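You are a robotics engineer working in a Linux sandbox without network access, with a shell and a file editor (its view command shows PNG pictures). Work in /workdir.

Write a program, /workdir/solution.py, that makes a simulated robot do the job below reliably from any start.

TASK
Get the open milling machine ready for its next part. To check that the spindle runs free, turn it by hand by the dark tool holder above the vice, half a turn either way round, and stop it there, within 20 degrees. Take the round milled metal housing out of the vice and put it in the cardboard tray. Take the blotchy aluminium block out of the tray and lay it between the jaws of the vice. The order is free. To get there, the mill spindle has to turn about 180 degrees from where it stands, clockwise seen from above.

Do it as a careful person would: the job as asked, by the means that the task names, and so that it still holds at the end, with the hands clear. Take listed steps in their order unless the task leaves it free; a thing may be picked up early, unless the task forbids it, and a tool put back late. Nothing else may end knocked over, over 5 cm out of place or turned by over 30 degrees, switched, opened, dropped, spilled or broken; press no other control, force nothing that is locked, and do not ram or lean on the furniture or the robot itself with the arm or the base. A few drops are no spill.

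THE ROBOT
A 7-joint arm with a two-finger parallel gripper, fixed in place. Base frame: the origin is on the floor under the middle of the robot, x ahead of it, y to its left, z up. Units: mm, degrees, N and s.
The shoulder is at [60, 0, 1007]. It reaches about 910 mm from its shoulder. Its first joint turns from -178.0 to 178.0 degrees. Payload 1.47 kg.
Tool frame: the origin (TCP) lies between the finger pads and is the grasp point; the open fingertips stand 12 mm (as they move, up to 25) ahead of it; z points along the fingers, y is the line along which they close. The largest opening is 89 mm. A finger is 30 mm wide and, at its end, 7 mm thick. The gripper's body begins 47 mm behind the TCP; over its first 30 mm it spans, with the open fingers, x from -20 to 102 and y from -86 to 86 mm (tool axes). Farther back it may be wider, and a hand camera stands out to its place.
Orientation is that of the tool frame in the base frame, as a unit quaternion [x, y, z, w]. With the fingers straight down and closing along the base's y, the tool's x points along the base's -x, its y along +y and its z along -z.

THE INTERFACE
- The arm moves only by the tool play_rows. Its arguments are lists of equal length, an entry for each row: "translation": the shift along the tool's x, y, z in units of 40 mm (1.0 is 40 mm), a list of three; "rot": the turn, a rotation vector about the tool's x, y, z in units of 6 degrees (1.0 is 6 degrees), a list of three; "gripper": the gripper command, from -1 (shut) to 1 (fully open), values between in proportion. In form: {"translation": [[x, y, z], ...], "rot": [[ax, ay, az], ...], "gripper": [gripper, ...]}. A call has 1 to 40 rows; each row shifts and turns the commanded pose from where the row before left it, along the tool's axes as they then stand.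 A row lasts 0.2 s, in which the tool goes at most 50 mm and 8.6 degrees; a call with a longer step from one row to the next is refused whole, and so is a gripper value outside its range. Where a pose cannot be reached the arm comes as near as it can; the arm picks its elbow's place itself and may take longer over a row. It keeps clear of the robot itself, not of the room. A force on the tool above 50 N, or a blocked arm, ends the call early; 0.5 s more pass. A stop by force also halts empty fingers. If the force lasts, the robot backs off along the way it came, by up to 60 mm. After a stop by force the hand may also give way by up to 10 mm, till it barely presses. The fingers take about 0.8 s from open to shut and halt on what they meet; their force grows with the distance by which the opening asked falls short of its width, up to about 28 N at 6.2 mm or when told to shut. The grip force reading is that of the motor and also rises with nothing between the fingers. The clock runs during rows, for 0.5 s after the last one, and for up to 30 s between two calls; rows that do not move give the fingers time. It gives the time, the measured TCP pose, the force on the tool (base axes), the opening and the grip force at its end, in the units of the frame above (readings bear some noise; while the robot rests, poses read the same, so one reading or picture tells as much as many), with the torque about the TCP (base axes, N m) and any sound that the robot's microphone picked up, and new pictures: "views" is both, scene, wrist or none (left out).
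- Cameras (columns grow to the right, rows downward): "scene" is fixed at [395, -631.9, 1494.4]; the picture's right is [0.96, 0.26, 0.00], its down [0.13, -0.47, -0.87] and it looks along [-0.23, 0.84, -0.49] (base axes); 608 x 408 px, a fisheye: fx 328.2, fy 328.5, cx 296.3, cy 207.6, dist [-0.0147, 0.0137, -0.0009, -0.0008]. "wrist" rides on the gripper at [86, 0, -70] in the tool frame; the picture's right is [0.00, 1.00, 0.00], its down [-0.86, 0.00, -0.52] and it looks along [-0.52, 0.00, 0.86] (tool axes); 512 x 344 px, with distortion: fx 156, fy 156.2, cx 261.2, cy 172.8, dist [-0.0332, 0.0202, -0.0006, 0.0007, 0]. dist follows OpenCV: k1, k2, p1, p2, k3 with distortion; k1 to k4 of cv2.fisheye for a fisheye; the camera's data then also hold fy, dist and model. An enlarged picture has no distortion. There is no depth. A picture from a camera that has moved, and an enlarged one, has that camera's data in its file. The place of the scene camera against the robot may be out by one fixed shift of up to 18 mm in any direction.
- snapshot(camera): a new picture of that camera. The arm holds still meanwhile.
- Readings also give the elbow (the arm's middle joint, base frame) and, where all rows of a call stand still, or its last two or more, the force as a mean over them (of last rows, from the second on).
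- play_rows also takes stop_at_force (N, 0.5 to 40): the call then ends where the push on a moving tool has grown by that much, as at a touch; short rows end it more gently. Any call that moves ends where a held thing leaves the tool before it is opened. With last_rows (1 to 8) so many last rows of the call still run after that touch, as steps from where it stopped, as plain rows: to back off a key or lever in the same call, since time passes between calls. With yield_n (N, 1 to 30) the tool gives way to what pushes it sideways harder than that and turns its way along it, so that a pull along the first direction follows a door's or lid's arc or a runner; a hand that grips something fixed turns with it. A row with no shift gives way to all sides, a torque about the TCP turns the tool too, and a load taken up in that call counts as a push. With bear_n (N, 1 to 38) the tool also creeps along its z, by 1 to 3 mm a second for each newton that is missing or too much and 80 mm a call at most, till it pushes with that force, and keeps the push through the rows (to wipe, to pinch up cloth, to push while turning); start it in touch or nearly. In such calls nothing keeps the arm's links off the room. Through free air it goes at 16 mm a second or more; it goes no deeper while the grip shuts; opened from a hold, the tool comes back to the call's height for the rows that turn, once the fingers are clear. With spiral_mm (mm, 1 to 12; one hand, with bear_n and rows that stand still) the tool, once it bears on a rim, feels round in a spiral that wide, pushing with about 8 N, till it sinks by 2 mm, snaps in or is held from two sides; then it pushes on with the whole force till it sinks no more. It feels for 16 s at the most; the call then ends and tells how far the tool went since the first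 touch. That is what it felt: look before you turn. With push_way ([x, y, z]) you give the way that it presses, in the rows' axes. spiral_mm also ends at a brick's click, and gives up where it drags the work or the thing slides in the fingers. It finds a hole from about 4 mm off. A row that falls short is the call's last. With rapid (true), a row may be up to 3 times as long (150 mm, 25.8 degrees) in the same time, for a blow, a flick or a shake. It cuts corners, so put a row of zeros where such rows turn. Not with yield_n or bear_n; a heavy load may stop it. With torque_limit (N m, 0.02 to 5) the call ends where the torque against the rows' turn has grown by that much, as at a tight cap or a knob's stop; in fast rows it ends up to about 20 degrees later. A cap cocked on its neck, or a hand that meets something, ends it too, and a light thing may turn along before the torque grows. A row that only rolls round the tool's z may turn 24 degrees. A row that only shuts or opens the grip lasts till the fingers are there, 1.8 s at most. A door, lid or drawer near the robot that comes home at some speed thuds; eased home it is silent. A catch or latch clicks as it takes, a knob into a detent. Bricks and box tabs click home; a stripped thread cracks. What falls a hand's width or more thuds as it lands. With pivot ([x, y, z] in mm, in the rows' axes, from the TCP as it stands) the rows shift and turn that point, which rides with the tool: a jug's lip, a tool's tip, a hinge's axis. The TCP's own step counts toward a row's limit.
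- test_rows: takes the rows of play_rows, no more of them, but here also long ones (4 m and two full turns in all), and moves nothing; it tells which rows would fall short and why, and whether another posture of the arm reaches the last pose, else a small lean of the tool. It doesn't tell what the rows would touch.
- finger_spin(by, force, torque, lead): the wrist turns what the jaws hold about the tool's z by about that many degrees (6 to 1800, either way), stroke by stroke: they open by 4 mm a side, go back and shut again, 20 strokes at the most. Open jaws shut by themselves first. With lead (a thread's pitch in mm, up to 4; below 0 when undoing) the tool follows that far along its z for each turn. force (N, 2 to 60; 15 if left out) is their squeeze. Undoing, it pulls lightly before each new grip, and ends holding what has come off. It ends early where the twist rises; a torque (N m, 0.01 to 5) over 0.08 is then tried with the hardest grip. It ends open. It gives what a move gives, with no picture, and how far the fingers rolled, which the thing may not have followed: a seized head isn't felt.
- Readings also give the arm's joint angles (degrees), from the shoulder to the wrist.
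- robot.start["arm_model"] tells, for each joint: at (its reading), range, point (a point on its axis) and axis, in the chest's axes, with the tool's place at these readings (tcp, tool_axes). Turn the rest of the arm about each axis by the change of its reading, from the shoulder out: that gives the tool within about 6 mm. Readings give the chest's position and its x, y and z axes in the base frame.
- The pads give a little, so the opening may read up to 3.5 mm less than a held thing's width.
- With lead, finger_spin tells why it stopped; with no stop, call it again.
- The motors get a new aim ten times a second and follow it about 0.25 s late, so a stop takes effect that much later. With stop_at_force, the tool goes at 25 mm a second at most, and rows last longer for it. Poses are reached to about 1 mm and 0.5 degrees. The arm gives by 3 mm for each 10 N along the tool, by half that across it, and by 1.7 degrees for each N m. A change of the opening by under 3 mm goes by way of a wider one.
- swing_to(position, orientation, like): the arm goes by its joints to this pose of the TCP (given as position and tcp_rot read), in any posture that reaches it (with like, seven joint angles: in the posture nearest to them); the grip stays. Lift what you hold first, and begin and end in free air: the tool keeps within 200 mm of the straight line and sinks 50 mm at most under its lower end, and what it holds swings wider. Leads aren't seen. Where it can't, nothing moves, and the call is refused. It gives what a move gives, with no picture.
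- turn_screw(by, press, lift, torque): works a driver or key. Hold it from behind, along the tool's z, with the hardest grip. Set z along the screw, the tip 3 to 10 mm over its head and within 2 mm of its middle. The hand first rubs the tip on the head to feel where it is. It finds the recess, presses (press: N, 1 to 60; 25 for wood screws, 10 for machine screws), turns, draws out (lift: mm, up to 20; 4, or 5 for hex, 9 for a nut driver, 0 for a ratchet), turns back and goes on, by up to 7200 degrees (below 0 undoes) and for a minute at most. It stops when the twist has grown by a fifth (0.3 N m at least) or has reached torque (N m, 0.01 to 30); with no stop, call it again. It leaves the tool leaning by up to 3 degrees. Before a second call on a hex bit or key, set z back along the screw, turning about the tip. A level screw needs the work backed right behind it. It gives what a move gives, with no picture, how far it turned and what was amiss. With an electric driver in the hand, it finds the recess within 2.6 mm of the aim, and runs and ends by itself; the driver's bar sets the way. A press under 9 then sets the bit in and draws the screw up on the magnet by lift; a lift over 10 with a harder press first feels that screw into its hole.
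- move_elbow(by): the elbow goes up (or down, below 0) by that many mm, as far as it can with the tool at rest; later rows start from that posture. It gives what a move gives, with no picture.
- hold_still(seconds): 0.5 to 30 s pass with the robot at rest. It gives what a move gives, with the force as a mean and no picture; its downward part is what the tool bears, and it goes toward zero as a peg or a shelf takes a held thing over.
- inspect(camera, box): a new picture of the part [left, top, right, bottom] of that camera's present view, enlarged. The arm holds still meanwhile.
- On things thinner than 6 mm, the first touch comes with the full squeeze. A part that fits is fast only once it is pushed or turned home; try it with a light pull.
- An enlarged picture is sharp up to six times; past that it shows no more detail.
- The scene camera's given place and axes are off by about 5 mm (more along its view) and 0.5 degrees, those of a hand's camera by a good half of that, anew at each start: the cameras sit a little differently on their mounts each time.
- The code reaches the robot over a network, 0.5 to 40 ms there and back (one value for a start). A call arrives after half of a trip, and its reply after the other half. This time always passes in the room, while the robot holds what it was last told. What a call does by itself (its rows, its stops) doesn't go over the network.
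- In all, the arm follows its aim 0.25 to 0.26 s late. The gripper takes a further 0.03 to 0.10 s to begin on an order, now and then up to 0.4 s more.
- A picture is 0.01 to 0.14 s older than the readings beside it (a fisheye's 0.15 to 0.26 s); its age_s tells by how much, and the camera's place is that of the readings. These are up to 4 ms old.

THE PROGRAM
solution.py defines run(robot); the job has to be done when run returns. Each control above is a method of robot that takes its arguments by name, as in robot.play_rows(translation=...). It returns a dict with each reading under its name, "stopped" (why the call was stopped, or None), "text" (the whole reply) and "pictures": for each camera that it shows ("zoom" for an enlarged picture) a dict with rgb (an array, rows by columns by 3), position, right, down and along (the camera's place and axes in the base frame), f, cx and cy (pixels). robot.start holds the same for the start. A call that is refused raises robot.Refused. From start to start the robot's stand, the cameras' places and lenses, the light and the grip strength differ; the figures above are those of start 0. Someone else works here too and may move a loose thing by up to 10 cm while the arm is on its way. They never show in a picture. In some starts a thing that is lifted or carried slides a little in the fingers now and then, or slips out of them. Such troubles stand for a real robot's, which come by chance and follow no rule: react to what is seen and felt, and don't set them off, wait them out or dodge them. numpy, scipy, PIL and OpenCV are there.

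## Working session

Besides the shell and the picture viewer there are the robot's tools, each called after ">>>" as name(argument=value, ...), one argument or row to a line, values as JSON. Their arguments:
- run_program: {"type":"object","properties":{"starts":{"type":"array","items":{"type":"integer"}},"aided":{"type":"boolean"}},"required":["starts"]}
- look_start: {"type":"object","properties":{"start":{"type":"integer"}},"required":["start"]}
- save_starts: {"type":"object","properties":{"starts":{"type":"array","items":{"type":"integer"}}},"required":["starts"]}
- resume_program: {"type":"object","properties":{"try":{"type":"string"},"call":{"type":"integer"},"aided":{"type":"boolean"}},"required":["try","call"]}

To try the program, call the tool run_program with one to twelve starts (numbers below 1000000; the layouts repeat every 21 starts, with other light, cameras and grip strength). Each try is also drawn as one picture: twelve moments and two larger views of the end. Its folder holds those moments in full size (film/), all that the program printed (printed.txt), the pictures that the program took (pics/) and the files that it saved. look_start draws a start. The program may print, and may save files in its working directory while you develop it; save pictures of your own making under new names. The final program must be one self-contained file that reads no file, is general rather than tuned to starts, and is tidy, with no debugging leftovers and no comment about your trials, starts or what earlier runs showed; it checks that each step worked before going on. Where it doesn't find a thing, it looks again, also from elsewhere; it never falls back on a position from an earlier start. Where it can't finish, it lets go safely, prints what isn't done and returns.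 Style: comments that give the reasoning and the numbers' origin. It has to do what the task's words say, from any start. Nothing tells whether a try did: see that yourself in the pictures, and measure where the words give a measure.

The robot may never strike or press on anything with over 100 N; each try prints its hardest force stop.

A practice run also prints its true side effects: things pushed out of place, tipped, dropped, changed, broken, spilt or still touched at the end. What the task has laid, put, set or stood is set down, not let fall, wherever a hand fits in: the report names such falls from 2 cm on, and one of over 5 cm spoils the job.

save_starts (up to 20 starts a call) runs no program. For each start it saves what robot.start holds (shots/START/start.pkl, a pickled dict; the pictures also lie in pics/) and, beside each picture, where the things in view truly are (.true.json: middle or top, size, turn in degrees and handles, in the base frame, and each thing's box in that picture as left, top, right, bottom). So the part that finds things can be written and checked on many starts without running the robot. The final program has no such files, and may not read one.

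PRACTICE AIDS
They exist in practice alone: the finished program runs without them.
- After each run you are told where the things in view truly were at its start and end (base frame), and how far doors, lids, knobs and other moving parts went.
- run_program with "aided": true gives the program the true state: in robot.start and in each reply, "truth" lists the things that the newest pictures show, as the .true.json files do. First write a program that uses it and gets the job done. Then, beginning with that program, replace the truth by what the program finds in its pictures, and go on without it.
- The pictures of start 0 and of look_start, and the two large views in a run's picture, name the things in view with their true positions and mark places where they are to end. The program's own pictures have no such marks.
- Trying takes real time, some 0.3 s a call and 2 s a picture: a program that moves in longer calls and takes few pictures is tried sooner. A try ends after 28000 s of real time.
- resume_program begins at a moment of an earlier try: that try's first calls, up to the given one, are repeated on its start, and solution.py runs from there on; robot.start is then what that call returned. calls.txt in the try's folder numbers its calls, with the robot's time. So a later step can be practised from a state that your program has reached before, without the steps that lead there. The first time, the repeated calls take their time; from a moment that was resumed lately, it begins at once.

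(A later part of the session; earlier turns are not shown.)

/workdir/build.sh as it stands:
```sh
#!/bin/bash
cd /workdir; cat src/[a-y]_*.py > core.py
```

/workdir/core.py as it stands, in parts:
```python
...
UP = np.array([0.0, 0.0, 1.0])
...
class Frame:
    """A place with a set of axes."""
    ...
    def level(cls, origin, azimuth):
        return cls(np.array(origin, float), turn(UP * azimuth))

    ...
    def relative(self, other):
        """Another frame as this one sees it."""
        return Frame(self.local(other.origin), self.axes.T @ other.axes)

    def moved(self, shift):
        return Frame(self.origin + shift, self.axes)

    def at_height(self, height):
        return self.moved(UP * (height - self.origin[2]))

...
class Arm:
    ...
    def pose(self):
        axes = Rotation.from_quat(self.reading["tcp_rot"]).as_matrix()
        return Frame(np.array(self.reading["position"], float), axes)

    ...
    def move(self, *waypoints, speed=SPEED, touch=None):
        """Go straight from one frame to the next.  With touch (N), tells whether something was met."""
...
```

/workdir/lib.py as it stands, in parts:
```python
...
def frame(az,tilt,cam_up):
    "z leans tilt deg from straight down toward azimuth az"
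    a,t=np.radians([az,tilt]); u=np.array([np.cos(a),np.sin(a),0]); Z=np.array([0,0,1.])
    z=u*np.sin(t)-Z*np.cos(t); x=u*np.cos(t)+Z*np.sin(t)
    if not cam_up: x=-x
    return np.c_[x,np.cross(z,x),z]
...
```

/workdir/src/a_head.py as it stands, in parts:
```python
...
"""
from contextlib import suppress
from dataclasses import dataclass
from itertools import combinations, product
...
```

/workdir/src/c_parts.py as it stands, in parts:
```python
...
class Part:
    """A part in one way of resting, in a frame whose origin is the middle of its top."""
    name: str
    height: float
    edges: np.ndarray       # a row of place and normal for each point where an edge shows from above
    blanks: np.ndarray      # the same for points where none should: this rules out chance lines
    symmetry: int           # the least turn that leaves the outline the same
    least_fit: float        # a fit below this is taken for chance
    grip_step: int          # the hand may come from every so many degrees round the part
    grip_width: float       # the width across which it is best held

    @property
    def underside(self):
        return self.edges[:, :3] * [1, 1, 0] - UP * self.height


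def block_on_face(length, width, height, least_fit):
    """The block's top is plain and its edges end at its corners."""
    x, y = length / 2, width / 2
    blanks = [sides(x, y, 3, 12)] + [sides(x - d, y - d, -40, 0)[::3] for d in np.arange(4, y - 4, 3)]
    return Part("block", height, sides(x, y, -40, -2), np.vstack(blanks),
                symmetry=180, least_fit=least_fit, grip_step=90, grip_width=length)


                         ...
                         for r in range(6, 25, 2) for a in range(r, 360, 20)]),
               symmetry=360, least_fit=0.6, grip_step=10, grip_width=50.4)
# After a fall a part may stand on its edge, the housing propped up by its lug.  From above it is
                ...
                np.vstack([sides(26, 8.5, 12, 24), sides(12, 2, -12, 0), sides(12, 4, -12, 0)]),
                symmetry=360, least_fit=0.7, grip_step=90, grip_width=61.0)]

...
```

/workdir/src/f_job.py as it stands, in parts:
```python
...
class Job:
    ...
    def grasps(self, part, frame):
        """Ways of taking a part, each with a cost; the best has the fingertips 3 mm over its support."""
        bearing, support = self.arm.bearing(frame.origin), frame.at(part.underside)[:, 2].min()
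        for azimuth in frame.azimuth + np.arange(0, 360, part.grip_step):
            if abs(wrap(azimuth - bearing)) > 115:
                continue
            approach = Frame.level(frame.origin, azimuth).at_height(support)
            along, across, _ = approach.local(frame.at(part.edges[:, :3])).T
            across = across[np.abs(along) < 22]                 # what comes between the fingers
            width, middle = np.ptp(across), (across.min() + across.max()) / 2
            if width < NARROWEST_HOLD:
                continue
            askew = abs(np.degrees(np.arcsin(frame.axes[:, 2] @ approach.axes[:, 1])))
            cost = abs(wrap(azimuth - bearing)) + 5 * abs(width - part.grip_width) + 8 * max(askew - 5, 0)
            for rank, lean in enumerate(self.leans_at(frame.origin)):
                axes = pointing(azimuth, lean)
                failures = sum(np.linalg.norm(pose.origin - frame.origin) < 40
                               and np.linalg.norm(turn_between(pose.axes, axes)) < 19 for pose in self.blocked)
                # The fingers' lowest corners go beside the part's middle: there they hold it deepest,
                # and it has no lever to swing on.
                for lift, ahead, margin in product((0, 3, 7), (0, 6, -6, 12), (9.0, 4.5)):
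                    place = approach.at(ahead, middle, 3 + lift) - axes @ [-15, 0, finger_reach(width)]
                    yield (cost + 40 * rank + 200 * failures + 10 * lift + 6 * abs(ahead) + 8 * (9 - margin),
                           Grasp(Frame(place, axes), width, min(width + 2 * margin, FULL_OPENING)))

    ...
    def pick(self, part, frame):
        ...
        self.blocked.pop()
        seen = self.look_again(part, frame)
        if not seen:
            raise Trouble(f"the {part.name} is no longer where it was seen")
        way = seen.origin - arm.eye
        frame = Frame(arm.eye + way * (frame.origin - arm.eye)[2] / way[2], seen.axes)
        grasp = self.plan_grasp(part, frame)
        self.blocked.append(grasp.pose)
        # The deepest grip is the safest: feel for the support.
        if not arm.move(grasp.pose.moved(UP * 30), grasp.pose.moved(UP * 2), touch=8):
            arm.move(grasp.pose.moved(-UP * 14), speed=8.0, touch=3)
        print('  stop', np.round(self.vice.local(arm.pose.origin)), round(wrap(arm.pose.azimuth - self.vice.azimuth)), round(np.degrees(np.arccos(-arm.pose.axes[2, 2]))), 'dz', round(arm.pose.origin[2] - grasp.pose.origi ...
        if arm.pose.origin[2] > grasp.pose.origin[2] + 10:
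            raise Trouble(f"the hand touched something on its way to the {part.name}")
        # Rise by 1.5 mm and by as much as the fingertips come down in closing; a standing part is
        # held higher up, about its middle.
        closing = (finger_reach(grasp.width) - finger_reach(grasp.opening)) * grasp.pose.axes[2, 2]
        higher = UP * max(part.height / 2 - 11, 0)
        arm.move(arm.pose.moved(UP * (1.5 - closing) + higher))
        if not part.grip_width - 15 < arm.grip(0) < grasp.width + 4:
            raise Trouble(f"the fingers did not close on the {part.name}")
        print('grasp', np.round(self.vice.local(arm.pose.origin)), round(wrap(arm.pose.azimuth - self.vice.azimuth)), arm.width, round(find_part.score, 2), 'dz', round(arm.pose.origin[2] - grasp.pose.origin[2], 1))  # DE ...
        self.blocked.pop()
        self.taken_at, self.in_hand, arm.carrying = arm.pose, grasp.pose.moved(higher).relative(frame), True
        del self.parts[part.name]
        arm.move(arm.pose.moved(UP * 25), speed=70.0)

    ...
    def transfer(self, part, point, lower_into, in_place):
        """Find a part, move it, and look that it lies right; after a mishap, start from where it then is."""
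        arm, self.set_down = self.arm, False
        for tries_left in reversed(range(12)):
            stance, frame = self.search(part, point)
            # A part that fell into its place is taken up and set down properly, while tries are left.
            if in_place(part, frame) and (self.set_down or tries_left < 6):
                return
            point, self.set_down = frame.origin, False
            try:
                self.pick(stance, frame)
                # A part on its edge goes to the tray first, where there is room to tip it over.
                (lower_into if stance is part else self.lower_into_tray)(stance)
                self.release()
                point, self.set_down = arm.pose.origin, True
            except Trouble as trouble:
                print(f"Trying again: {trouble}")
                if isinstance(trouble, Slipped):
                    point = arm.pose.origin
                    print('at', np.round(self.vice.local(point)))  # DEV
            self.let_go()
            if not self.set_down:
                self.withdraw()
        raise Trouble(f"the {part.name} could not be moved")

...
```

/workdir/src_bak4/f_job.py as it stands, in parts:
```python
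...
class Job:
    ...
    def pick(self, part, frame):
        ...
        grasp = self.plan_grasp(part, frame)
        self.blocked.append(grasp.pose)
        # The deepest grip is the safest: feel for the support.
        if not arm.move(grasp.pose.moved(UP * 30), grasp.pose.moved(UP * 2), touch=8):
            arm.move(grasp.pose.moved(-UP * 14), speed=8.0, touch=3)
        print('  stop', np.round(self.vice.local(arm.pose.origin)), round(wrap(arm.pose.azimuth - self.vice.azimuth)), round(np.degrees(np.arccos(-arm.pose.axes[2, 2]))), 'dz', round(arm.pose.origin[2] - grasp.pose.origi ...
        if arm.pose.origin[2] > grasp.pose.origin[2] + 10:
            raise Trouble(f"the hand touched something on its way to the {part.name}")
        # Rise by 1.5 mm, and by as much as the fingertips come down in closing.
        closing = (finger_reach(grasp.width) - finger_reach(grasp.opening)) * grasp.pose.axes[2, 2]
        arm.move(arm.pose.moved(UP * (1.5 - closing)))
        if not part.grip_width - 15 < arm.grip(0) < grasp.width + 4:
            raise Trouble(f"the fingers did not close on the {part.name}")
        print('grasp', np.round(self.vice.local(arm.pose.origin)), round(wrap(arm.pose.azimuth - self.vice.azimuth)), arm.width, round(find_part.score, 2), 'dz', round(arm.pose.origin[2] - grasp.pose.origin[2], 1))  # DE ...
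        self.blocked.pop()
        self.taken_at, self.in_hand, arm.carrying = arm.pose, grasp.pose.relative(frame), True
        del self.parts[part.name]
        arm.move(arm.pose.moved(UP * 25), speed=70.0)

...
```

```bash
cd /workdir && cat src/e_arm.py; cat t42.py mklost.py mkedge.sh mkdev.sh
```

```text
# ---------------------------------------------------------------- the arm

FULL_OPENING = 89.0
NARROWEST_HOLD = 40.0       # parts are carried by sides that lie 50 mm apart or more
LEAN = 30.0                 # at this lean the camera looks straight down and the wrist clears the cutter
CAMERA_AHEAD = 39.0         # of the TCP, at that lean
ROW_TIME, ROW_SHIFT, ROW_TURN = 0.2, 40.0, 6.0      # the units of play_rows
SPEED, TURN_SPEED = 225.0, 38.0                     # a second: 90 % of what a row allows
# Joints 2 to 6 of two postures in one upright plane: drawn in with the hand hanging, and
# with the hand 370 mm out and leaning.  Both keep the hand low, beneath the spindle's head.
TUCKED, READY = (-50, 0, 130, 0, 100), (-45, 0, 140, 0, 55)


def finger_reach(opening):
    """How far the fingertips stand ahead of the TCP: 12 mm when open, 25 mm when nearly shut."""
    return 25.0 - 13.0 * ((opening - 18.0) / (FULL_OPENING - 18.0)) ** 2


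def hand_shape(opening):
    """Points on the hand's surface, in the tool's axes, after the gripper's given sizes."""
    tip = finger_reach(opening)
    fingers = [(x, side * (opening / 2 + thickness), z)
               for z, outer in zip(np.linspace(tip, -47, 12), np.linspace(7, 42, 12))
               for thickness in (0, outer / 2, outer) for x in (-15, -5, 5, 15) for side in (1, -1)]
    body = [(x, y, z) for x in (-20, 40, 102) for y in np.linspace(-86, 86, 9) for z in (-47, -77)]
    wrist = [(*(55 * heading(a)[:2]), z) for a in range(0, 360, 45) for z in range(-100, -340, -30)]
    return np.array(fingers + body + wrist)


class Arm:
    """Moves the hand along paths, takes its pictures and keeps watch over what it carries."""

    def __init__(self, robot):
        self.robot, self.reading = robot, robot.start
        self.opening, self.carrying = FULL_OPENING, False
        self.chest = Frame(np.array(robot.start["chest position"]), np.array(robot.start["chest axes"]).T)
        self.shoulder = self.chest.at(robot.start["arm_model"]["point"][1])
        self.first_picture, self.mount_error = robot.start["pictures"]["wrist"], np.zeros(6)
        camera = View(self.first_picture)
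        self.mount = self.pose.relative(Frame(camera.position, camera.axes))

    @property
    def pose(self):
        axes = Rotation.from_quat(self.reading["tcp_rot"]).as_matrix()
        return Frame(np.array(self.reading["position"], float), axes)

    @property
    def eye(self):
        return self.pose.at(self.mount.at(self.mount_error[:3]))

    @property
    def width(self):
        return self.reading["grip_width"]

    def bearing(self, point):
        return azimuth_of(point - self.shoulder)

    def distance(self, point):
        return np.linalg.norm((point - self.shoulder)[:2])

    def reaches(self, pose):
        """Whether the wrist, 300 mm up the hand, lies within the 635 mm of upper arm and forearm."""
        return 200 < np.linalg.norm(pose.at(0, 0, -300) - self.shoulder) < 625

    def pose_at(self, joints):
        model = self.robot.start["arm_model"]
        position, axes = np.array(model["tcp"]), np.array(model["tool_axes"]).T
        for i in reversed(range(len(joints))):
            axis, point = np.array(model["axis"][i]), np.array(model["point"][i])
            rotation = turn(axis / np.linalg.norm(axis) * (joints[i] - model["at"][i]))
            position, axes = point + rotation @ (position - point), rotation @ axes
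        return Frame(self.chest.at(position), self.chest.axes @ axes)

    def swing(self, bearing, posture, roll=0.0):
        """Go by the joints to a posture, so that the rows that follow begin from a known elbow."""
        joints = np.array([bearing, *posture, roll], float)
        way = [self.pose_at(between) for between in np.linspace(self.reading["joint angles"], joints, 12)]
        heights = [pose.origin[2] for pose in way]
        if max(heights) > max(heights[0], heights[-1]) + 30:
            # Undoing a flipped wrist would sweep the hand up into the spindle: keep to a straight line.
            print('SWING BY ROWS', np.round(self.reading["joint angles"]))  # DEV
            self.move(way[-1])
            return
        self.swing_to(way[-1], joints)

    def swing_to(self, pose, like):
        self.reading = self.robot.swing_to(position=pose.origin.tolist(), like=list(map(float, like)),
                                           orientation=Rotation.from_matrix(pose.axes).as_quat().tolist())
        if self.reading["stopped"]:
            raise Trouble(f"a swing was stopped: {self.reading['stopped']}")

    def untwist(self):
        """Round an upright upper arm, joints 1 and 3 trade their angles freely.

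        From about a quarter turn on, drawing the hand in could tip the elbow over sideways and
        down, against the machine.  A swing on the spot takes the twist back to half of that.
        """
        joints = self.reading["joint angles"]
        if abs(joints[2]) > 85:
            twist = np.copysign(45, joints[2])
            with suppress(self.robot.Refused):
                self.swing_to(self.pose, [joints[0] + joints[2] - twist, 0, twist, *joints[3:]])
            print('UNTWIST', self.reading["time"], joints, self.reading["joint angles"])  # DEV

    def play(self, rows, **options):
        """Run rows of a shift and a turn each; gives why they were stopped, or None."""
        self.reading = self.robot.play_rows(
            translation=[(shift / ROW_SHIFT).tolist() for shift, _ in rows],
            rot=[(rotation / ROW_TURN).tolist() for _, rotation in rows],
            gripper=[2 * self.opening / FULL_OPENING - 1] * len(rows), **options)
        stopped = self.reading["stopped"]
        with open('joints.txt', 'a') as f: f.write(f"{self.reading['time']} {len(rows)} {np.round(self.reading['joint angles'])} {np.round(self.reading['elbow'])} {np.round(self.pose.origin)}\n")  # DEV
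        if self.carrying and stopped:
            self.reading = self.robot.hold_still(seconds=0.6)      # empty fingers need time to close
        if self.carrying and self.width < NARROWEST_HOLD:
            self.carrying = False
            raise Slipped("the part slipped out of the fingers")
        return stopped

    def move(self, *waypoints, speed=SPEED, touch=None):
        """Go straight from one frame to the next.  With touch (N), tells whether something was met."""
        options = {"stop_at_force": touch} if touch else {}
        rows, last = [], self.pose
        # Rows go along the tool's axes, which are good to 0.5 degrees: that is 1 % of the way.
        allowance = 10 + 0.02 * np.linalg.norm(waypoints[-1].origin - last.origin)
        for goal in waypoints:
            shift, rotation = last.local(goal.origin), turn_between(last.axes, goal.axes)
            seconds = max(np.linalg.norm(shift) / speed, np.linalg.norm(rotation) / TURN_SPEED)
            count = max(1, int(np.ceil(seconds / ROW_TIME)))
            rows += [(shift @ turn(rotation * i / count) / count, rotation / count) for i in range(count)]
            last = goal
        for first in range(0, len(rows), 40):
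            stopped = self.play(rows[first:first + 40], **options)
            if stopped and touch:
                return True
            if stopped:
                raise Trouble(f"a move was stopped: {stopped}")
        if np.linalg.norm(self.pose.origin - last.origin) > allowance:
            print('SHORT', np.round(self.pose.origin), np.round(last.origin), len(rows), self.reading['text'][:900])  # DEV
            raise Trouble("a move fell short")
        return False

    def grip(self, opening):
        """Set the fingers (0 shuts them with full force) and wait for them; gives their width."""
        self.opening, self.carrying = opening, False
        self.play([(np.zeros(3), np.zeros(3))] * 3)
        return self.width

    def snapshot(self):
        return View(self.robot.snapshot(camera="wrist")["pictures"]["wrist"], self.mount_error)

    def zoom(self, point, half):
        """An enlarged view that reaches at least half a width round a point."""
        pose, size = self.pose, np.array(self.first_picture["rgb"].shape[1::-1])
        camera = View(dict(self.first_picture, position=pose.at(self.mount.origin),
                           **dict(zip(("right", "down", "along"), (pose.axes @ self.mount.axes).T))))
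        depth = max((point - camera.position) @ camera.axes[:, 2], 1.0)
        reach = size * np.clip(half * camera.focal[1] / depth / size[1], 1 / 12, 1 / 2)    # 6 times at most
        middle = np.clip(camera.project(point), reach, size - reach)
        box = [int(edge) for edge in (*(middle - reach), *(middle + reach))]
        return View(self.robot.inspect(camera="wrist", box=box)["pictures"]["zoom"], self.mount_error)
from core import *
import pickle, time
class R: pass
for vz in ((250,610,929.4,90),(431,361,929.4,45),(467,325,929.4,45),(502,290,929.4,45)):
    r=R(); r.start=pickle.load(open('shots/0/start.pkl','rb')); j=Job(r)
    j.vice=Frame.level(vz[:3],vz[3]); j.nut=j.vice.at(0,0,325); j.tray_glimpse=j.vice.at(-752,-452,-65)
    j.tray=Tray(Frame.level(j.tray_glimpse,vz[3]-90),436)
    P=ON_EDGE[2]
    for loc,az in (((-103,-300,-90),-72),((-97,-332,-86),91),((-97,-200,-88),90),((-100,-150,-88),110),((-105,-250,-88),-70)):
        f=Frame.level(j.vice.at(*loc),vz[3]+az); best={}
        for c,g in j.grasps(P,f):
            lean=round(np.degrees(np.arccos(-g.pose.axes[2,2]))); sh=np.vstack([hand_shape(g.opening),hand_shape(g.width)])
            v=(round(float(j.clearance(g.pose,sh)),1),round(np.linalg.norm(g.pose.at(0,0,-300)-j.arm.shoulder)))
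            k=(round(wrap(g.pose.azimuth-vz[3])),lean); best[k]=max(best.get(k,v),v)
        try: g=j.plan_grasp(P,f); res='OK'
        except Trouble: res='no'
        print(vz[:2],loc,az,res,best)
# usage: mklost.py run what
import sys,glob,json,pickle,zlib,base64,subprocess,numpy as np
from PIL import Image
run,what=sys.argv[1:3]
st=pickle.load(open(f'runs/{run}/state.pkl','rb'))
fs=sorted(glob.glob(f'runs/{run}/pics/*_wrist.png'),key=lambda f:int(f.split('/')[-1].split('_')[0]))
first_zoom_after=[f for f in fs if int(f.split('/')[-1].split('_')[0])>15][:4]
views=[dict(json.load(open(f[:-4]+'.json')),rgb=np.array(Image.open(f).convert('RGB'))) for f in first_zoom_after]
print(first_zoom_after,[np.round(v['position']) for v in views])
subprocess.run('./mkreal.sh')
blob=base64.b64encode(zlib.compress(pickle.dumps(dict(st,views=views))))
open('solution.py','a').write(f"WHAT={what!r}\nSAVED={blob!r}\n"+open('dev6.py').read())
#!/bin/bash
# usage: mkedge.sh "vice x,y,z,az" what both
cd /workdir; ./mkreal.sh; (echo "VICE, WHAT, BOTH = ($1), '$2', ${3:-False}"; cat dev4.py) >> solution.py
#!/bin/bash
# usage: mkdev.sh SEED DROPS WHAT
cd /workdir; ./mkreal.sh; (echo "SEED, DROPS, WHAT, AVOID = $1, $2, '$3', (${4:-0, 0})"; cat dev2.py) >> solution.py
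```

```bash
cd /workdir && ls runs | sed 's/_start.*//' | uniq -c | tr '\n' ';' ; echo; for f in runs/*/printed.txt; do if grep -q -i "slip" $f; then d=$(dirname $f); echo "$d: $(grep -i -c slip $f) $(cat $d/dev.txt $f 2>/dev/null | grep '^at ' | tr '\n' ' ') | $(tail -1 $f | cut -c1-80)"; fi; done
```

```text
      1 002;      1 004;      1 007;      1 008;      1 009;      1 010;      1 011;      1 012;      8 013;      1 014;      6 015;      4 016;      1 017;      4 018;      5 019;      1 020;      1 021;      1 022;      8 023;      4 024;      4 025;      4 026;      3 027;      8 028;      1 029;     12 030;      4 031;      1 032;      1 033;      8 034;      1 035;      8 036;      6 037;      1 038;      1 039;      1 040;      4 041;      1 042;      1 043;     12 044;      1 045;      1 046;     12 047;      1 048;      1 049;      1 050;      1 051;      1 052;      1 053;      1 054;     12 055;      6 056;      1 057;
runs/015_start5: 2  | done 180.1
runs/015_start7: 1  | <run_path>.Trouble: the housing was not found
runs/016_start7: 1  | 226.6
runs/016_start82: 1  | 208.6
runs/018_start6: 1  | 293.1
runs/018_start7: 3  | 238.9
runs/018_start82: 1  | 169.6
runs/019_start82: 2 at [-226. -289.   84.] at [-755. -543.  -18.]  | 259.3
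runs/023_start100: 1 at [ -72. -151.   85.]  | 175.3
runs/023_start101: 1 at [-752. -425.   49.]  | 195.4
runs/023_start102: 2 at [-752. -422.   69.] at [-588. -424.   86.]  | 211.4
runs/023_start107: 1 at [-752. -426.   23.]  | 179.7
runs/025_start19: 2 at [-572. -420.   84.] at [-744. -479.   86.] at [ 5.  0. 57.] at [ 1.  2. 87.] at [ 1.  0. 84.] at [ 1.  1. 52.] at [ 6.  4. 65.]  | found block [ 1.  3. 19.] -83 tilt 2 0.92 t 265.2
runs/030_start115: 1 at [-131. -186.   86.]  | Not done: putting the housing in the tray; laying the block in the vice
runs/030_start122: 1 at [ 1.  0. 54.]  | The machine is ready.
runs/030_start123: 3 at [ 1. -1. 86.] at [ 5. -2. 55.] at [-752. -544.  -28.]  | The machine is ready.
runs/034_start19: 1 at [ 4. -1. 56.] at [-103. -133.   88.]  | FAILED the housing could not be moved 486.0
runs/034_start5: 1 at [ 1. -2. 82.] at [ 0.  5. 84.] at [-565. -420.   89.]  | FAILED the block was not found 302.6
runs/041_start128: 2 at [-54. -98.  84.] at [-752. -545.   31.]  | The machine is ready.
runs/041_start129: 2 at [ 2. -0. 55.] at [-120. -195.   84.]  | The machine is ready.
runs/044_start135: 1 at [-753. -539.   -7.]  | The machine is ready.
runs/044_start208: 1 at [-693. -421.   84.]  | The machine is ready.
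runs/047_start143: 1  | The machine is ready.
runs/047_start144: 2  | The machine is ready.
runs/047_start149: 1  | The machine is ready.
runs/047_start229: 1  | Not done: putting the housing in the tray; laying the block in the vice
runs/047_start250: 1  | Not done: putting the housing in the tray; laying the block in the vice
runs/048_start229: 3 at [ 2.  0. 86.] at [ 6. -1. 67.] at [-161. -193.   87.]  | FAILED a move was stopped: stopped in row 4: the held thing left the tool; the c
runs/051_start250: 3 at [10.  3. 83.] at [-104. -133.   86.] at [  48. -182.   49.]  | FAILED the housing could not be moved 737.7
runs/055_start153: 1 at [-754. -424.   49.]  | The machine is ready.
runs/055_start160: 1 at [-753. -538.  -14.]  | The machine is ready.
runs/056_start19: 2 at [-737. -445.   85.] at [-757. -421.   84.] at [-457. -363.   83.] at [-440. -376.   85.] at [-524. -403.   86.]  | Trying again: the part slipped out of the fingers
```

```bash
cd /workdir && cat dev2.py dev6.py; cat src/d_other.py
```

```text
# ---- dev harness: lets go of the part on purpose somewhere on the route, to practise the recovery
import pickle, random
def run(robot):
    job = Job(robot); arm = job.arm
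    random.seed(int(abs(robot.start["position"][0]) * 1000 + robot.start["pictures"]["wrist"]["rgb"].sum()) + SEED)
    attempt(job.find_bearings, 3)
    job.nut = job.vice.at(0, 0, 325)
    drops = {"left": DROPS}
    plain = job.travel
    def travel(goal):
        if not (arm.carrying and drops["left"]):
            return plain(goal)
        start, end = arm.pose.at_height(job.travel_height), goal.at_height(job.travel_height)
        if np.linalg.norm(start.origin - end.origin) <= 60:
            return plain(goal)
        else:
            drops["left"] -= 1
            way = [start, *job.route(job.drawn_in(start), job.drawn_in(end)), end, goal]
        rows, last, us = [], arm.pose, []
        for g in way:
            shift, rotation = last.local(g.origin), turn_between(last.axes, g.axes)
            count = max(1, int(np.ceil(max(np.linalg.norm(shift) / SPEED, np.linalg.norm(rotation) / TURN_SPEED) / ROW_TIME)))
            rows += [(shift @ turn(rotation * i / count) / count, rotation / count) for i in range(count)]
            us += [job.vice.local(last.origin + (g.origin - last.origin) * i / count)[0] for i in range(count)]
            last = g
        ok = [i for i in range(1, min(len(rows) - 1, 38)) if not AVOID[0] < us[i + 1] < AVOID[1]]
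        k = random.choice(ok or [1])
        rows = rows[:k + 2]
        grip = [-1.0] * k + [2 * (arm.width + 12) / FULL_OPENING - 1] * (len(rows) - k)
        arm.reading = robot.play_rows(translation=[(s / ROW_SHIFT).tolist() for s, _ in rows], rot=[(r / ROW_TURN).tolist() for _, r in rows], gripper=grip)
        arm.carrying = False
        arm.grip(FULL_OPENING)
        raise Slipped("DROP")
    job.travel = travel
    def pick(part, frame, plain_pick=job.pick):
        return plain_pick(part, frame)
    try:
        if WHAT == "housing":
            job.note_surroundings(); job.look_at_tray()
            job.transfer(HOUSING, job.vice.at(0, 0, 17), job.lower_into_tray, job.lies_in_tray)
            drops["left"] = DROPS
            job.load()
        else:
            drops["left"] = 0
            job.unload()
            drops["left"] = DROPS
            job.load()
    except Trouble as t:
        print("FAILED", t, arm.reading["time"])
    pickle.dump(dict(vice=(job.vice.origin, job.vice.axes), err=arm.mount_error), open("state.pkl", "wb"))

# ---- dev harness: resumed after a drop, with the earlier try's pictures of the surroundings
def run(robot):
    import pickle, base64, zlib
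    saved = pickle.loads(zlib.decompress(base64.b64decode(SAVED)))
    robot.start = dict(robot.start, pictures=robot.snapshot(camera="wrist")["pictures"])
    job = Job(robot); arm = job.arm
    job.vice = Frame(*saved["vice"]); arm.mount_error = saved["err"]; job.nut = job.vice.at(0, 0, 325)
    job.tray_glimpse = job.vice.at(-753, -452, 0)
    point = arm.pose.origin
    for d in saved["views"]:
        cam = View(d); axes = cam.axes @ arm.mount.axes.T
        job.lookouts.append((Frame(cam.position - axes @ arm.mount.origin, axes), View(d, arm.mount_error)))
    arm.grip(FULL_OPENING)
    job.withdraw()
    job.look_at_tray()
    try:
        if WHAT == "housing":
            job.transfer(HOUSING, point, job.lower_into_tray, job.lies_in_tray)
        else:
            job.transfer(BLOCK, point, job.lower_into_vice, job.lies_in_vice)
        job.withdraw()
        print("DONE", arm.reading["time"])
    except Trouble as t:
        print("FAILED", t, arm.reading["time"])


# ---------------------------------------------------------------- the tray

@dataclass
class Tray:
    frame: Frame            # origin in the middle of the floor, first axis along it, away from the robot
    length: float           # as far as it was seen

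    def holds(self, point):
        along, across, _ = self.frame.local(point)
        return abs(along) < self.length / 2 and abs(across) < TRAY_WIDTH / 2


def cardboard(view, points):
    """Which of the points show the tray's orange-brown inside."""
    tints = np.nan_to_num(view.sample(points, view.tints()))
    return (tints[..., 0] > 0.42) & (tints[..., 1] > 0.22)


def cardboard_patches(view, height):
    """The places on a level plane covered by the largest cardboard patch and by all of them, or None."""
    plan = Plan(Frame.level([*view.position[:2], height], 0), 2.5 * (view.position[2] - height), 2.0)
    # Buttons, hoses and reflections of the same colour are narrower than 14 mm or under 80 cm2.
    labels, _ = ndimage.label(ndimage.binary_opening(cardboard(view, plan.points), np.ones((7, 7))))
    areas = np.bincount(labels.ravel(), minlength=2)[1:] * plan.step ** 2
    if areas.max() < 8000:
        return None
    return plan.points[labels == areas.argmax() + 1], plan.points[labels > 0]


def find_tray(view, height):
    """The tray in a view from above it, or None; its known width tells the height of its rim."""
    patches = cardboard_patches(view, height)
    if patches is None:
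        return None
    centre, (length, width), azimuth = cv2.minAreaRect(patches[0][:, :2].astype(np.float32))
    if width > length:
        length, width, azimuth = width, length, azimuth + 90
    scale = TRAY_WIDTH / width
    if length < 1.15 * width or not 0.6 < scale < 1.6:
        return None
    outward = azimuth_of(centre)
    strip = Frame.level([*centre, height], outward + wrap(azimuth - outward, 180))
    rim = view.position + (strip.origin - view.position) * scale
    floor = Frame(rim - UP * TRAY_DEPTH, strip.axes)
    # The end walls are white, so the ends seen are the floor's.  The fingers may cut its picture
    # in two: whatever lies in line belongs to it.
    in_line = patches[1][np.abs(strip.local(patches[1])[:, 1]) < 0.4 * width] - view.position
    along = floor.local(view.position + in_line * (floor.origin - view.position)[2] / in_line[0, 2])[:, 0]
    return Tray(Frame(floor.at((along.min() + along.max()) / 2, 0, 0), floor.axes), np.ptp(along))


def free_spot(view, tray):
    """The place on the tray's middle line that lies farthest from whatever is in it, or None."""
    plan = Plan(tray.frame, tray.length / 2, 2.0)
    inside = (np.abs(tray.frame.local(plan.points)[..., 0]) < tray.length / 2 - 4)
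    room = ndimage.distance_transform_edt(cardboard(view, plan.points) & inside)[plan.middle] * plan.step
    # 70 mm all round takes the housing's lug and the open fingers; more is no better than nearness.
    worth = np.minimum(room, 85) - 0.02 * np.linalg.norm(plan.points[plan.middle, :, :2], axis=1)
    return plan.points[plan.middle, worth.argmax()] if room[worth.argmax()] > 70 else None


def things_in(view, tray):
    """Places on the tray's floor, with room for the open fingers, about which something lies or stands."""
    plan = Plan(tray.frame.moved(UP * 25), tray.length / 2, 2.0)      # half as high as a part on its edge
    along, across, _ = np.abs(np.moveaxis(tray.frame.local(plan.points), -1, 0))
    inside = (along < tray.length / 2 - 20) & (across < TRAY_WIDTH / 2 - 10)
    labels, count = ndimage.label(ndimage.binary_opening(inside & ~cardboard(view, plan.points), np.ones((5, 5))))
    middles = [tray.frame.local(plan.points[labels == label].mean(0)) for label in range(1, count + 1)]
    return [tray.frame.at(along, np.clip(across, -32, 32), 0) for along, across, _ in middles]


# ---------------------------------------------------------------- the spindle

@dataclass
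class CutterSighting:
    eye: np.ndarray
    way: np.ndarray         # towards where the cutter vanishes behind the tool holder
    turn: float             # counter-clockwise; it repeats with each flute


def sight_cutter(view, near):
    """The golden cutter, sought on an upright plane through a point, or None."""
    facing = heading(azimuth_of(near - view.position))
    plan = Plan(Frame(near, np.column_stack([np.cross(facing, UP), UP, -facing])), 90, 0.25)
    red, green = np.moveaxis(np.nan_to_num(view.sample(plan.points, view.tints())), -1, 0)
    labels, _ = ndimage.label((green > 0.3) & (red < 1.6 * green))     # the coolant nozzle is redder
    pitch = FLUTE_LEAD / FLUTES
    for label, (rows, _) in enumerate(ndimage.find_objects(labels), 1):
        if (rows.stop - rows.start) * plan.step < pitch + 3:
            continue
        # One pitch of the flutes, from 3 mm below the top: they make the middle line wiggle once.
        depths = np.arange(3, 3 + pitch, plan.step)
        piece = labels[rows.stop - 1 - np.round(depths / plan.step).astype(int)] == label
        if not 0.7 < piece.sum(1).mean() * plan.step / (2 * CUTTER_RADIUS) < 1.4:
            continue
        middles = piece @ np.arange(piece.shape[1]) / piece.sum(1)
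        wiggle = np.mean((middles - middles.mean()) * np.exp(-2j * np.pi * depths / pitch))
        top = np.nonzero(labels[:, int(middles.mean())] == label)[0].max()
        way = plan.place(middles.mean(), top) - view.position
        return CutterSighting(view.position, way / np.linalg.norm(way), np.degrees(np.angle(wiggle)) / FLUTES)
    return None


def nut_centre(sightings, near):
    """The middle of the tool holder's nut, on the upright line that the lines of sight meet."""
    across = np.array([heading(azimuth_of(sighting.way) + 90)[:2] for sighting in sightings])
    offsets = [(sighting.eye - near)[:2] @ normal for sighting, normal in zip(sightings, across)]
    # One view gives no distance; a weak pull towards the first guess stands in for it.
    axis = near[:2] + np.linalg.lstsq(np.vstack([across, 0.03 * np.eye(2)]), np.r_[offsets, 0, 0], rcond=None)[0]
    eye, way = sightings[-1].eye, sightings[-1].way
    lower_edge = eye + way * (np.linalg.norm(axis - eye[:2]) - NUT_RADIUS) / np.linalg.norm(way[:2])
    return np.array([*axis, lower_edge[2] + NUT_GRIP_HEIGHT])
```

```bash
cd /workdir && python - <<'E'
import re
p='src/c_parts.py'; s=open(p).read()
s=s.replace('''        return self.edges[:, :3] * [1, 1, 0] - UP * self.height
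''','''        return self.edges[:, :3] * [1, 1, 0] - UP * self.height

    @property
    def grip_height(self):
        """Where the fingertips go: down to the support if the part lies, to just past its middle if it stands."""
        return max(self.height / 2 - 11, 0)
''')
s=s.replace("symmetry=360, least_fit=0.7, grip_step=90, grip_width=61.0)]","symmetry=360, least_fit=0.7, grip_step=90, grip_width=55.0)]")
open(p,'w').write(s)
p='src/f_job.py'; s=open(p).read()
s=s.replace('''        """Ways of taking a part, each with a cost; the best has the fingertips 3 mm over its support."""''','''        """Ways of taking a part, each with a cost; the best has the fingertips 3 mm over its grip height."""''')
s=s.replace("approach = Frame.level(frame.origin, azimuth).at_height(support)","approach = Frame.level(frame.origin, azimuth).at_height(support + part.grip_height)")
s=s.replace('''        # The deepest grip is the safest: feel for the support.
        if not arm.move(grasp.pose.moved(UP * 30), grasp.pose.moved(UP * 2), touch=8):
''','''        # On a flat part the deepest grip is the safest: feel for the support.
        if not arm.move(grasp.pose.moved(UP * 30), grasp.pose.moved(UP * 2), touch=8) and not part.grip_height:
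''')
s=s.replace('''        # Rise by 1.5 mm and by as much as the fingertips come down in closing; a standing part is
        # held higher up, about its middle.
''','''        # Rise by 1.5 mm, and by as much as the fingertips come down in closing.
''')
s=s.replace('''        higher = UP * max(part.height / 2 - 11, 0)
        arm.move(arm.pose.moved(UP * (1.5 - closing) + higher))
''','''        arm.move(arm.pose.moved(UP * (1.5 - closing)))
''')
s=s.replace("grasp.pose.moved(higher).relative(frame)","grasp.pose.relative(frame)")
open(p,'w').write(s)
E
./build.sh && python t42.py
```

```text
(250, 610) (-103, -300, -90) -72 no {(18, 30): (0.0, 664), (18, 45): (0.3, 639)}
(250, 610) (-97, -332, -86) 91 OK {(1, 30): (1.5, 639), (1, 45): (6.2, 598)}
(250, 610) (-97, -200, -88) 90 OK {(0, 30): (2.0, 535), (0, 45): (6.8, 484)}
(250, 610) (-100, -150, -88) 110 no {(20, 30): (0.0, 547), (20, 45): (0.0, 516)}
(250, 610) (-105, -250, -88) -70 no {(20, 30): (0.0, 628), (20, 45): (1.0, 602)}
(431, 361) (-103, -300, -90) -72 no {(18, 30): (0.0, 465), (18, 45): (0.3, 435)}
(431, 361) (-97, -332, -86) 91 OK {(1, 30): (1.5, 440), (1, 45): (6.2, 394)}
(431, 361) (-97, -200, -88) 90 OK {(0, 30): (2.0, 348), (0, 45): (6.8, 287)}
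(431, 361) (-100, -150, -88) 110 no {(20, 30): (0.0, 362), (20, 45): (0.0, 319)}
(431, 361) (-105, -250, -88) -70 no {(20, 30): (0.0, 432), (20, 45): (1.0, 398)}
(467, 325) (-103, -300, -90) -72 no {(18, 30): (0.0, 505), (18, 45): (0.3, 480)}
(467, 325) (-97, -332, -86) 91 OK {(1, 30): (1.5, 480), (1, 45): (6.2, 439)}
(467, 325) (-97, -200, -88) 90 OK {(0, 30): (2.0, 379), (0, 45): (6.8, 325)}
(467, 325) (-100, -150, -88) 110 no {(20, 30): (0.0, 393), (20, 45): (0.0, 356)}
(467, 325) (-105, -250, -88) -70 no {(20, 30): (0.0, 469), (20, 45): (1.0, 442)}
(502, 290) (-103, -300, -90) -72 no {(18, 30): (0.0, 545), (18, 45): (0.3, 525)}
(502, 290) (-97, -332, -86) 91 OK {(1, 30): (1.5, 521), (1, 45): (6.2, 483)}
(502, 290) (-97, -200, -88) 90 OK {(0, 30): (2.0, 414), (0, 45): (6.8, 364)}
(502, 290) (-100, -150, -88) 110 no {(20, 30): (0.0, 426), (20, 45): (0.0, 395)}
(502, 290) (-105, -250, -88) -70 no {(20, 30): (0.0, 508), (20, 45): (1.0, 486)}
```

```bash
cd /workdir && python - <<'E'
p='src/c_parts.py'; s=open(p).read()
s=s.replace("    grip_step: int          # the hand may come from every so many degrees round the part\n","    grip_turns: range       # the directions round the part from which the hand may come\n")
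s=s.replace("least_fit=least_fit, grip_step=90, grip_width=length)","least_fit=least_fit, grip_turns=range(0, 360, 90), grip_width=length)")
s=s.replace("least_fit=0.6, grip_step=10, grip_width=50.4)","least_fit=0.6, grip_turns=range(0, 360, 10), grip_width=50.4)")
s=s.replace("least_fit=0.7, grip_step=90, grip_width=55.0)]","least_fit=0.7, grip_turns=(75, 90, 105, 255, 270, 285), grip_width=55.0)]")
s=s.replace("    grip_turns: range       #","    grip_turns: Sequence    #")
open(p,'w').write(s)
p='src/a_head.py'; s=open(p).read()
s=s.replace("from contextlib import suppress\n","from collections.abc import Sequence\nfrom contextlib import suppress\n")
open(p,'w').write(s)
p='src/f_job.py'; s=open(p).read()
s=s.replace("frame.azimuth + np.arange(0, 360, part.grip_step)","frame.azimuth + np.array(part.grip_turns)")
open(p,'w').write(s)
E
./build.sh && python t42.py | cut -c1-170 | head -10; python mklost.py 056_start40 housing
```

```text
(250, 610) (-103, -300, -90) -72 OK {(3, 30): (5.8, 622), (3, 45): (10.5, 583), (18, 30): (0.0, 664), (18, 45): (0.3, 639), (33, 30): (0.0, 698), (33, 45): (0.0, 696), (-
(250, 610) (-97, -332, -86) 91 OK {(-14, 30): (0.0, 625), (-14, 45): (0.0, 567), (1, 30): (1.5, 639), (1, 45): (6.2, 598), (16, 30): (0.0, 680), (16, 45): (0.0, 656)}
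(250, 610) (-97, -200, -88) 90 OK {(-15, 30): (0.0, 528), (-15, 45): (0.0, 462), (0, 30): (2.0, 535), (0, 45): (6.8, 484), (15, 30): (0.0, 575), (15, 45): (0.0, 541)}
(250, 610) (-100, -150, -88) 110 OK {(-145, 30): (0.0, 685), (-145, 45): (0.0, 721), (5, 30): (2.2, 507), (5, 45): (7.0, 459), (20, 30): (0.0, 547), (20, 45): (0.0, 516),
(250, 610) (-105, -250, -88) -70 OK {(5, 30): (6.3, 586), (5, 45): (11.1, 547), (20, 30): (0.0, 628), (20, 45): (1.0, 602), (35, 30): (0.0, 662), (35, 45): (0.0, 659), (-
(431, 361) (-103, -300, -90) -72 OK {(3, 30): (5.8, 424), (3, 45): (10.5, 380), (18, 30): (0.0, 465), (18, 45): (0.3, 435), (33, 30): (0.0, 499), (33, 45): (0.0, 492), (-
(431, 361) (-97, -332, -86) 91 OK {(-14, 30): (0.0, 429), (-14, 45): (0.0, 365), (1, 30): (1.5, 440), (1, 45): (6.2, 394), (16, 30): (0.0, 480), (16, 45): (0.0, 452)}
(431, 361) (-97, -200, -88) 90 OK {(-15, 30): (0.0, 349), (-15, 45): (0.0, 274), (0, 30): (2.0, 348), (0, 45): (6.8, 287), (15, 30): (0.0, 385), (15, 45): (0.0, 341)}
(431, 361) (-100, -150, -88) 110 OK {(5, 30): (2.2, 326), (5, 45): (7.0, 264), (20, 30): (0.0, 362), (20, 45): (0.0, 319), (35, 30): (0.0, 392), (35, 45): (0.0, 369)}
(431, 361) (-105, -250, -88) -70 OK {(5, 30): (6.3, 390), (5, 45): (11.1, 344), (20, 30): (0.0, 432), (20, 45): (1.0, 398), (35, 30): (0.0, 465), (35, 45): (0.0, 456), (-
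['runs/056_start40/pics/021_wrist.png', 'runs/056_start40/pics/025_wrist.png', 'runs/056_start40/pics/028_wrist.png', 'runs/056_start40/pics/032_wrist.png'] [array([ 182.,  390., 1227.]), array([ 464.,  389., 1226.]), array([ 601.,  148., 1226.]), array([ 606., -130., 1226.])]
```

>>> resume_program(
  try="056_start40",
  call=100,
)

```text
start 40: the program ran to its end; ended at 515 s after 393 calls; force stops 0; side effects: none; picture: runs/058_start40/film.png
truly, at the start (base frame, mm): mill spindle middle [250.0, 610.0, 1273.0], turned to 0.0 degrees (shut 0.0, open 360.0); milled metal housing middle [250.0, 603.0, 944.0], turned -90.0 degrees; cardboard tray middle [701.0, -143.0, 886.0], turned -91.0 degrees; tarnished aluminium block middle [671.0, -143.0, 873.0], turned -90.0 degrees; machine vice top [250.0, 610.0, 930.0], turned -90.0 degrees
truly, at the end (base frame, mm): mill spindle middle [250.0, 610.0, 1273.0], turned to 0.0 degrees (shut 0.0, open 360.0); milled metal housing middle [797.0, -153.0, 884.0], turned -79.0 degrees; cardboard tray middle [701.0, -143.0, 886.0], turned -91.0 degrees; tarnished aluminium block middle [671.0, -143.0, 873.0], turned -90.0 degrees; machine vice top [250.0, 610.0, 930.0], turned -90.0 degrees; vice jaw middle [250.0, 665.0, 935.0], slid to 0.0 (shut 0.0, open 19.0)
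truly, parts that move: mill spindle turns from 0 (shut) to 360 (open) degrees: 0 at the start, 0 to 0 on the way, 0 at the end; vice jaw slides from 0 (shut) to 19 (open) mm: 0 at the start, 0 to 0 on the way, 0 at the end; console run button slides from 0 (shut) to 2 (open) mm: -0 at the start, -0 to -0 on the way, -0 at the end; vice valve turns from 0 (shut) to 90 (open) degrees: 0 at the start, 0 to 0 on the way, 0 at the end; cycle start button slides from 0 (shut) to 4 (open) mm: -0 at the start, -0 to -0 on the way, -0 at the end; program dial turns from 0 (shut) to 90 (open) degrees: 0 at the start, 0 to 0 on the way, 0 at the end; work light switch turns from 0 (shut) to 90 (open) degrees: 0 at the start, 0 to 0 on the way, 0 at the end; coolant reservoir lid turns from 0 (shut) to 92 (open) degrees: -0 at the start, -0 to -0 on the way, -0 at the end
FAILED the housing was not found 511.6
```

```bash
cd /workdir && cat runs/058_start40/printed.txt; grep -v examine runs/058_start40/dev.txt | cut -c1-200
```

```text
FAILED the housing was not found 511.6
tray [-753. -450.  -65.] 439
things [[-753.0, -420.0, -65.0]]
changes [(-139, -304, -60, 0.87), (17, -5, 20, 0.4), (-139, -144, 40, 0.3), (-45, -570, -100, 0.22)]
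  confirm 0.83 miss 0.8 dz -2.4
found housing 50.4 [-103. -299.  -91.] -72 tilt 1 0.83 t 183.9
  stop [-105. -306.  -96.] 3 30 dz 4.0
grasp [-105. -306.  -90.] 3 52.7 0.89 dz 10.1
touch 6.0
tray [-753. -450.  -65.] 437
things [[-760.0, -548.0, -65.0], [-753.0, -420.0, -65.0]]
changes [(-758, -551, -60, 0.91)]
tray [-754. -450.  -64.] 436
things [[-761.0, -547.0, -64.0], [-753.0, -419.0, -64.0]]
tip 0 [-753. -419.   -7.] 0.0 301.4
tip 0 [ 0.  0. 57.] 0.1 319.9
tip 0 [ 0. 25. 57.] 0.0 333.5
tip 0 [ -0. -25.  57.] 0.0 348.3
tip 0 [20. -0. 57.] 0.0 361.6
tip 0 [-20.   0.  57.] 0.0 375.3
tray [-754. -450.  -64.] 435
things [[-760.0, -547.0, -64.0], [-753.0, -419.0, -64.0]]
tip 0 [-753. -419.   -7.] 0.1 433.6
tip 0 [ 0.  0. 57.] 0.2 451.9
tip 0 [ 0. 25. 57.] 0.0 465.4
tip 0 [ -0. -25.  57.] 0.0 479.9
tip 0 [20. -0. 57.] 0.0 493.5
tip 0 [-20.   0.  57.] 0.0 506.7
```

View /workdir/runs/058_start40/film.png

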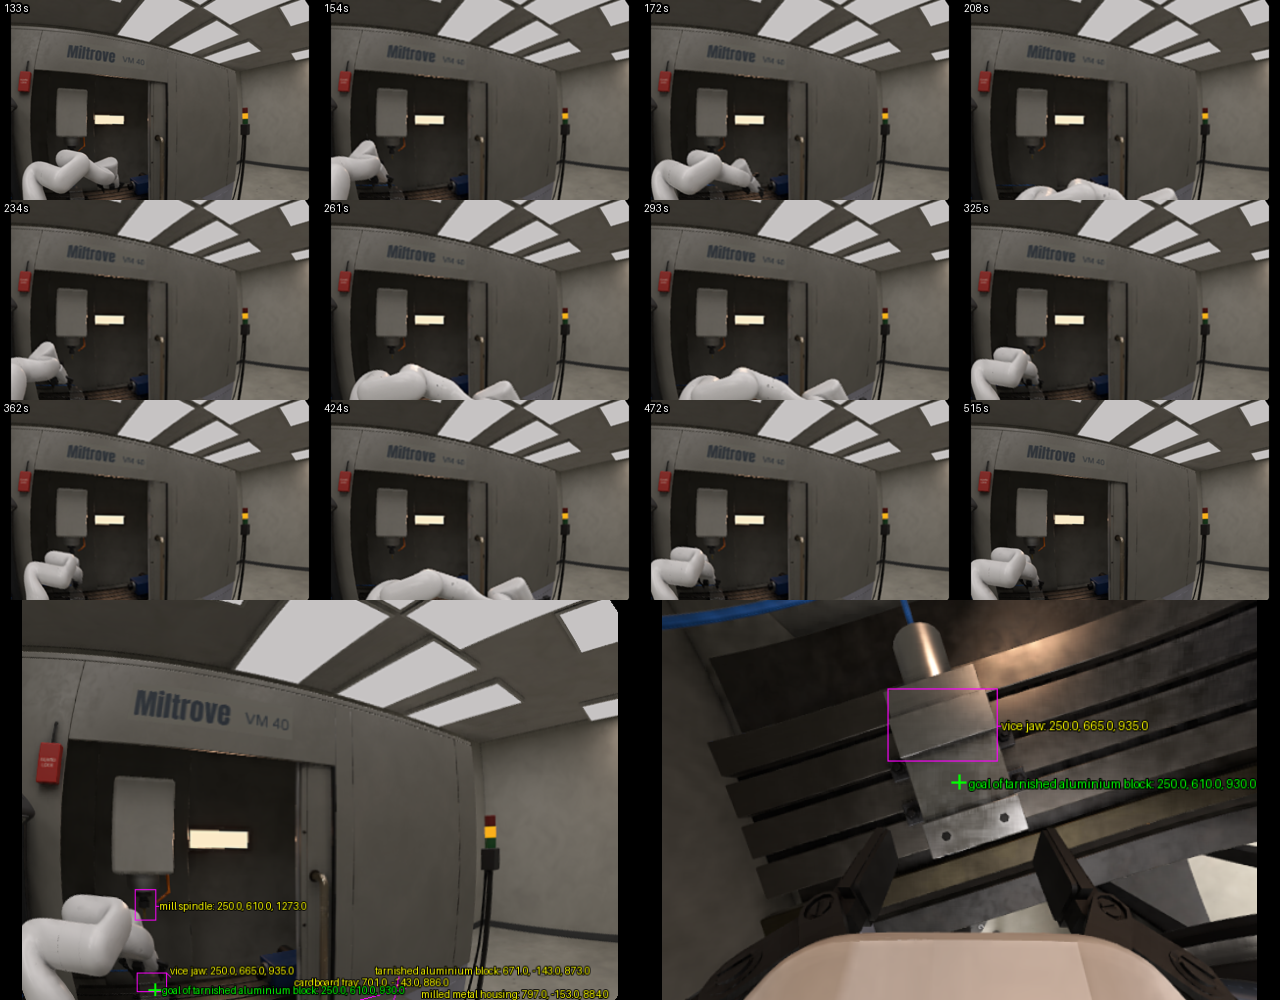

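```bash
cd /workdir && python - <<'E'
p='src/f_job.py'; s=open(p).read()
s=s.replace('''                # A part on its edge goes to the tray first, where there is room to tip it over.
                (lower_into if stance is part else self.lower_into_tray)(stance)
''','''                # A part on its edge goes to the empty vice first, where there is room to tip it over.
                (lower_into if stance is part else self.lower_into_vice)(stance)
''')
open(p,'w').write(s)
E
python mklost.py 056_start40 housing
```

```text
['runs/056_start40/pics/021_wrist.png', 'runs/056_start40/pics/025_wrist.png', 'runs/056_start40/pics/028_wrist.png', 'runs/056_start40/pics/032_wrist.png'] [array([ 182.,  390., 1227.]), array([ 464.,  389., 1226.]), array([ 601.,  148., 1226.]), array([ 606., -130., 1226.])]
```

>>> resume_program(
  try="056_start40",
  call=100,
)

```text
start 40: the program ran to its end; ended at 506 s after 359 calls; force stops 0; side effects: none; picture: runs/059_start40/film.png
truly, at the start (base frame, mm): mill spindle middle [250.0, 610.0, 1273.0], turned to 0.0 degrees (shut 0.0, open 360.0); milled metal housing middle [250.0, 603.0, 944.0], turned -90.0 degrees; cardboard tray middle [701.0, -143.0, 886.0], turned -91.0 degrees; tarnished aluminium block middle [671.0, -143.0, 873.0], turned -90.0 degrees; machine vice top [250.0, 610.0, 930.0], turned -90.0 degrees
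truly, at the end (base frame, mm): mill spindle middle [250.0, 610.0, 1273.0], turned to 0.0 degrees (shut 0.0, open 360.0); milled metal housing middle [111.0, 555.0, 868.0], turned 78.0 degrees; cardboard tray middle [701.0, -143.0, 886.0], turned -91.0 degrees; tarnished aluminium block middle [671.0, -143.0, 873.0], turned -90.0 degrees; console run button middle [600.0, 40.0, 940.0], slid to -0.0 (shut 0.0, open 2.0); aluminium block middle [610.0, -309.0, 908.0], turned -90.0 degrees; aluminium block middle [667.0, -310.0, 908.0], turned -90.0 degrees; aluminium block middle [610.0, -310.0, 889.0], turned -90.0 degrees; aluminium block middle [667.0, -309.0, 889.0], turned -90.0 degrees; aluminium block middle [553.0, -309.0, 908.0], turned -90.0 degrees; aluminium block middle [724.0, -310.0, 908.0], turned -90.0 degrees; aluminium block middle [610.0, -310.0, 870.0], turned -90.0 degrees; aluminium block middle [667.0, -309.0, 870.0], turned -90.0 degrees; aluminium block middle [553.0, -309.0, 889.0], turned -90.0 degrees; aluminium block middle [724.0, -310.0, 889.0], turned -90.0 degrees; aluminium block middle [553.0, -309.0, 870.0], turned -90.0 degrees
truly, parts that move: mill spindle turns from 0 (shut) to 360 (open) degrees: 0 at the start, 0 to 0 on the way, 0 at the end; vice jaw slides from 0 (shut) to 19 (open) mm: 0 at the start, 0 to 0 on the way, 0 at the end; console run button slides from 0 (shut) to 2 (open) mm: -0 at the start, -0 to -0 on the way, -0 at the end; vice valve turns from 0 (shut) to 90 (open) degrees: 0 at the start, 0 to 0 on the way, 0 at the end; cycle start button slides from 0 (shut) to 4 (open) mm: -0 at the start, -0 to -0 on the way, -0 at the end; program dial turns from 0 (shut) to 90 (open) degrees: 0 at the start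, 0 to 0 on the way, 0 at the end; work light switch turns from 0 (shut) to 90 (open) degrees: 0 at the start, 0 to 0 on the way, 0 at the end; coolant reservoir lid turns from 0 (shut) to 92 (open) degrees: -0 at the start, -0 to -0 on the way, -0 at the end
FAILED the housing was not found 503.8
```

```bash
cd /workdir && cat runs/059_start40/printed.txt; grep -v examine runs/059_start40/dev.txt | cut -c1-200; grep -n -i -E "thud|sound" runs/059_start40/calls.txt | head; ls runs/059_start40/film
```

```text
FAILED the housing was not found 503.8
tray [-753. -450.  -65.] 439
things [[-753.0, -420.0, -65.0]]
changes [(-119, -299, -80, 0.86), (17, -5, 20, 0.4), (76, -45, -80, 0.29), (-139, -144, 40, 0.27), (-45, -570, -100, 0.22), (-65, -515, -40, 0.21), (-110, -504, 0, 0.19)]
  confirm 0.86 miss 1.4 dz -11.0
found housing 50.4 [-103. -301.  -94.] -73 tilt 4 0.86 t 187.0
  stop [-105. -299.  -99.] 5 30 dz 4.5
grasp [-105. -299.  -93.] 5 53.2 0.74 dz 10.1
touch 5.2
changes [(15, 1, 40, 0.63), (-166, -318, -80, 0.21), (-76, -378, 0, 0.17)]
tray [-753. -450.  -62.] 433
things [[-753.0, -419.0, -62.0]]
tip 0 [ 0.  0. 57.] 49.3 300.5
tip -55 [ 0.  0. 57.] 16.7 309.1
laid 1 [ -1. -11.  63.] 16.7 314.3
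tip 0 [ 0. 25. 57.] 0.2 328.3
tip 0 [ -0. -25.  57.] 0.0 343.1
tip 0 [20. -0. 57.] 0.0 356.7
tip 0 [-20.   0.  57.] 0.0 370.6
tip 0 [-753. -419.   -5.] 0.0 391.4
tray [-754. -450.  -64.] 435
things [[-753.0, -419.0, -64.0]]
tip 0 [ 0.  0. 57.] 0.0 422.8
tip 0 [ 0. 25. 57.] 0.0 436.1
tip 0 [ -0. -25.  57.] 0.0 450.4
tip 0 [20. -0. 57.] 0.1 464.0
tip 0 [-20.   0.  57.] 0.0 477.5
tip 0 [-753. -419.   -7.] 0.1 498.3
00_133s.png
01_154s.png
02_172s.png
03_193s.png
04_215s.png
05_246s.png
06_294s.png
07_330s.png
08_367s.png
09_413s.png
10_460s.png
11_506s.png
```

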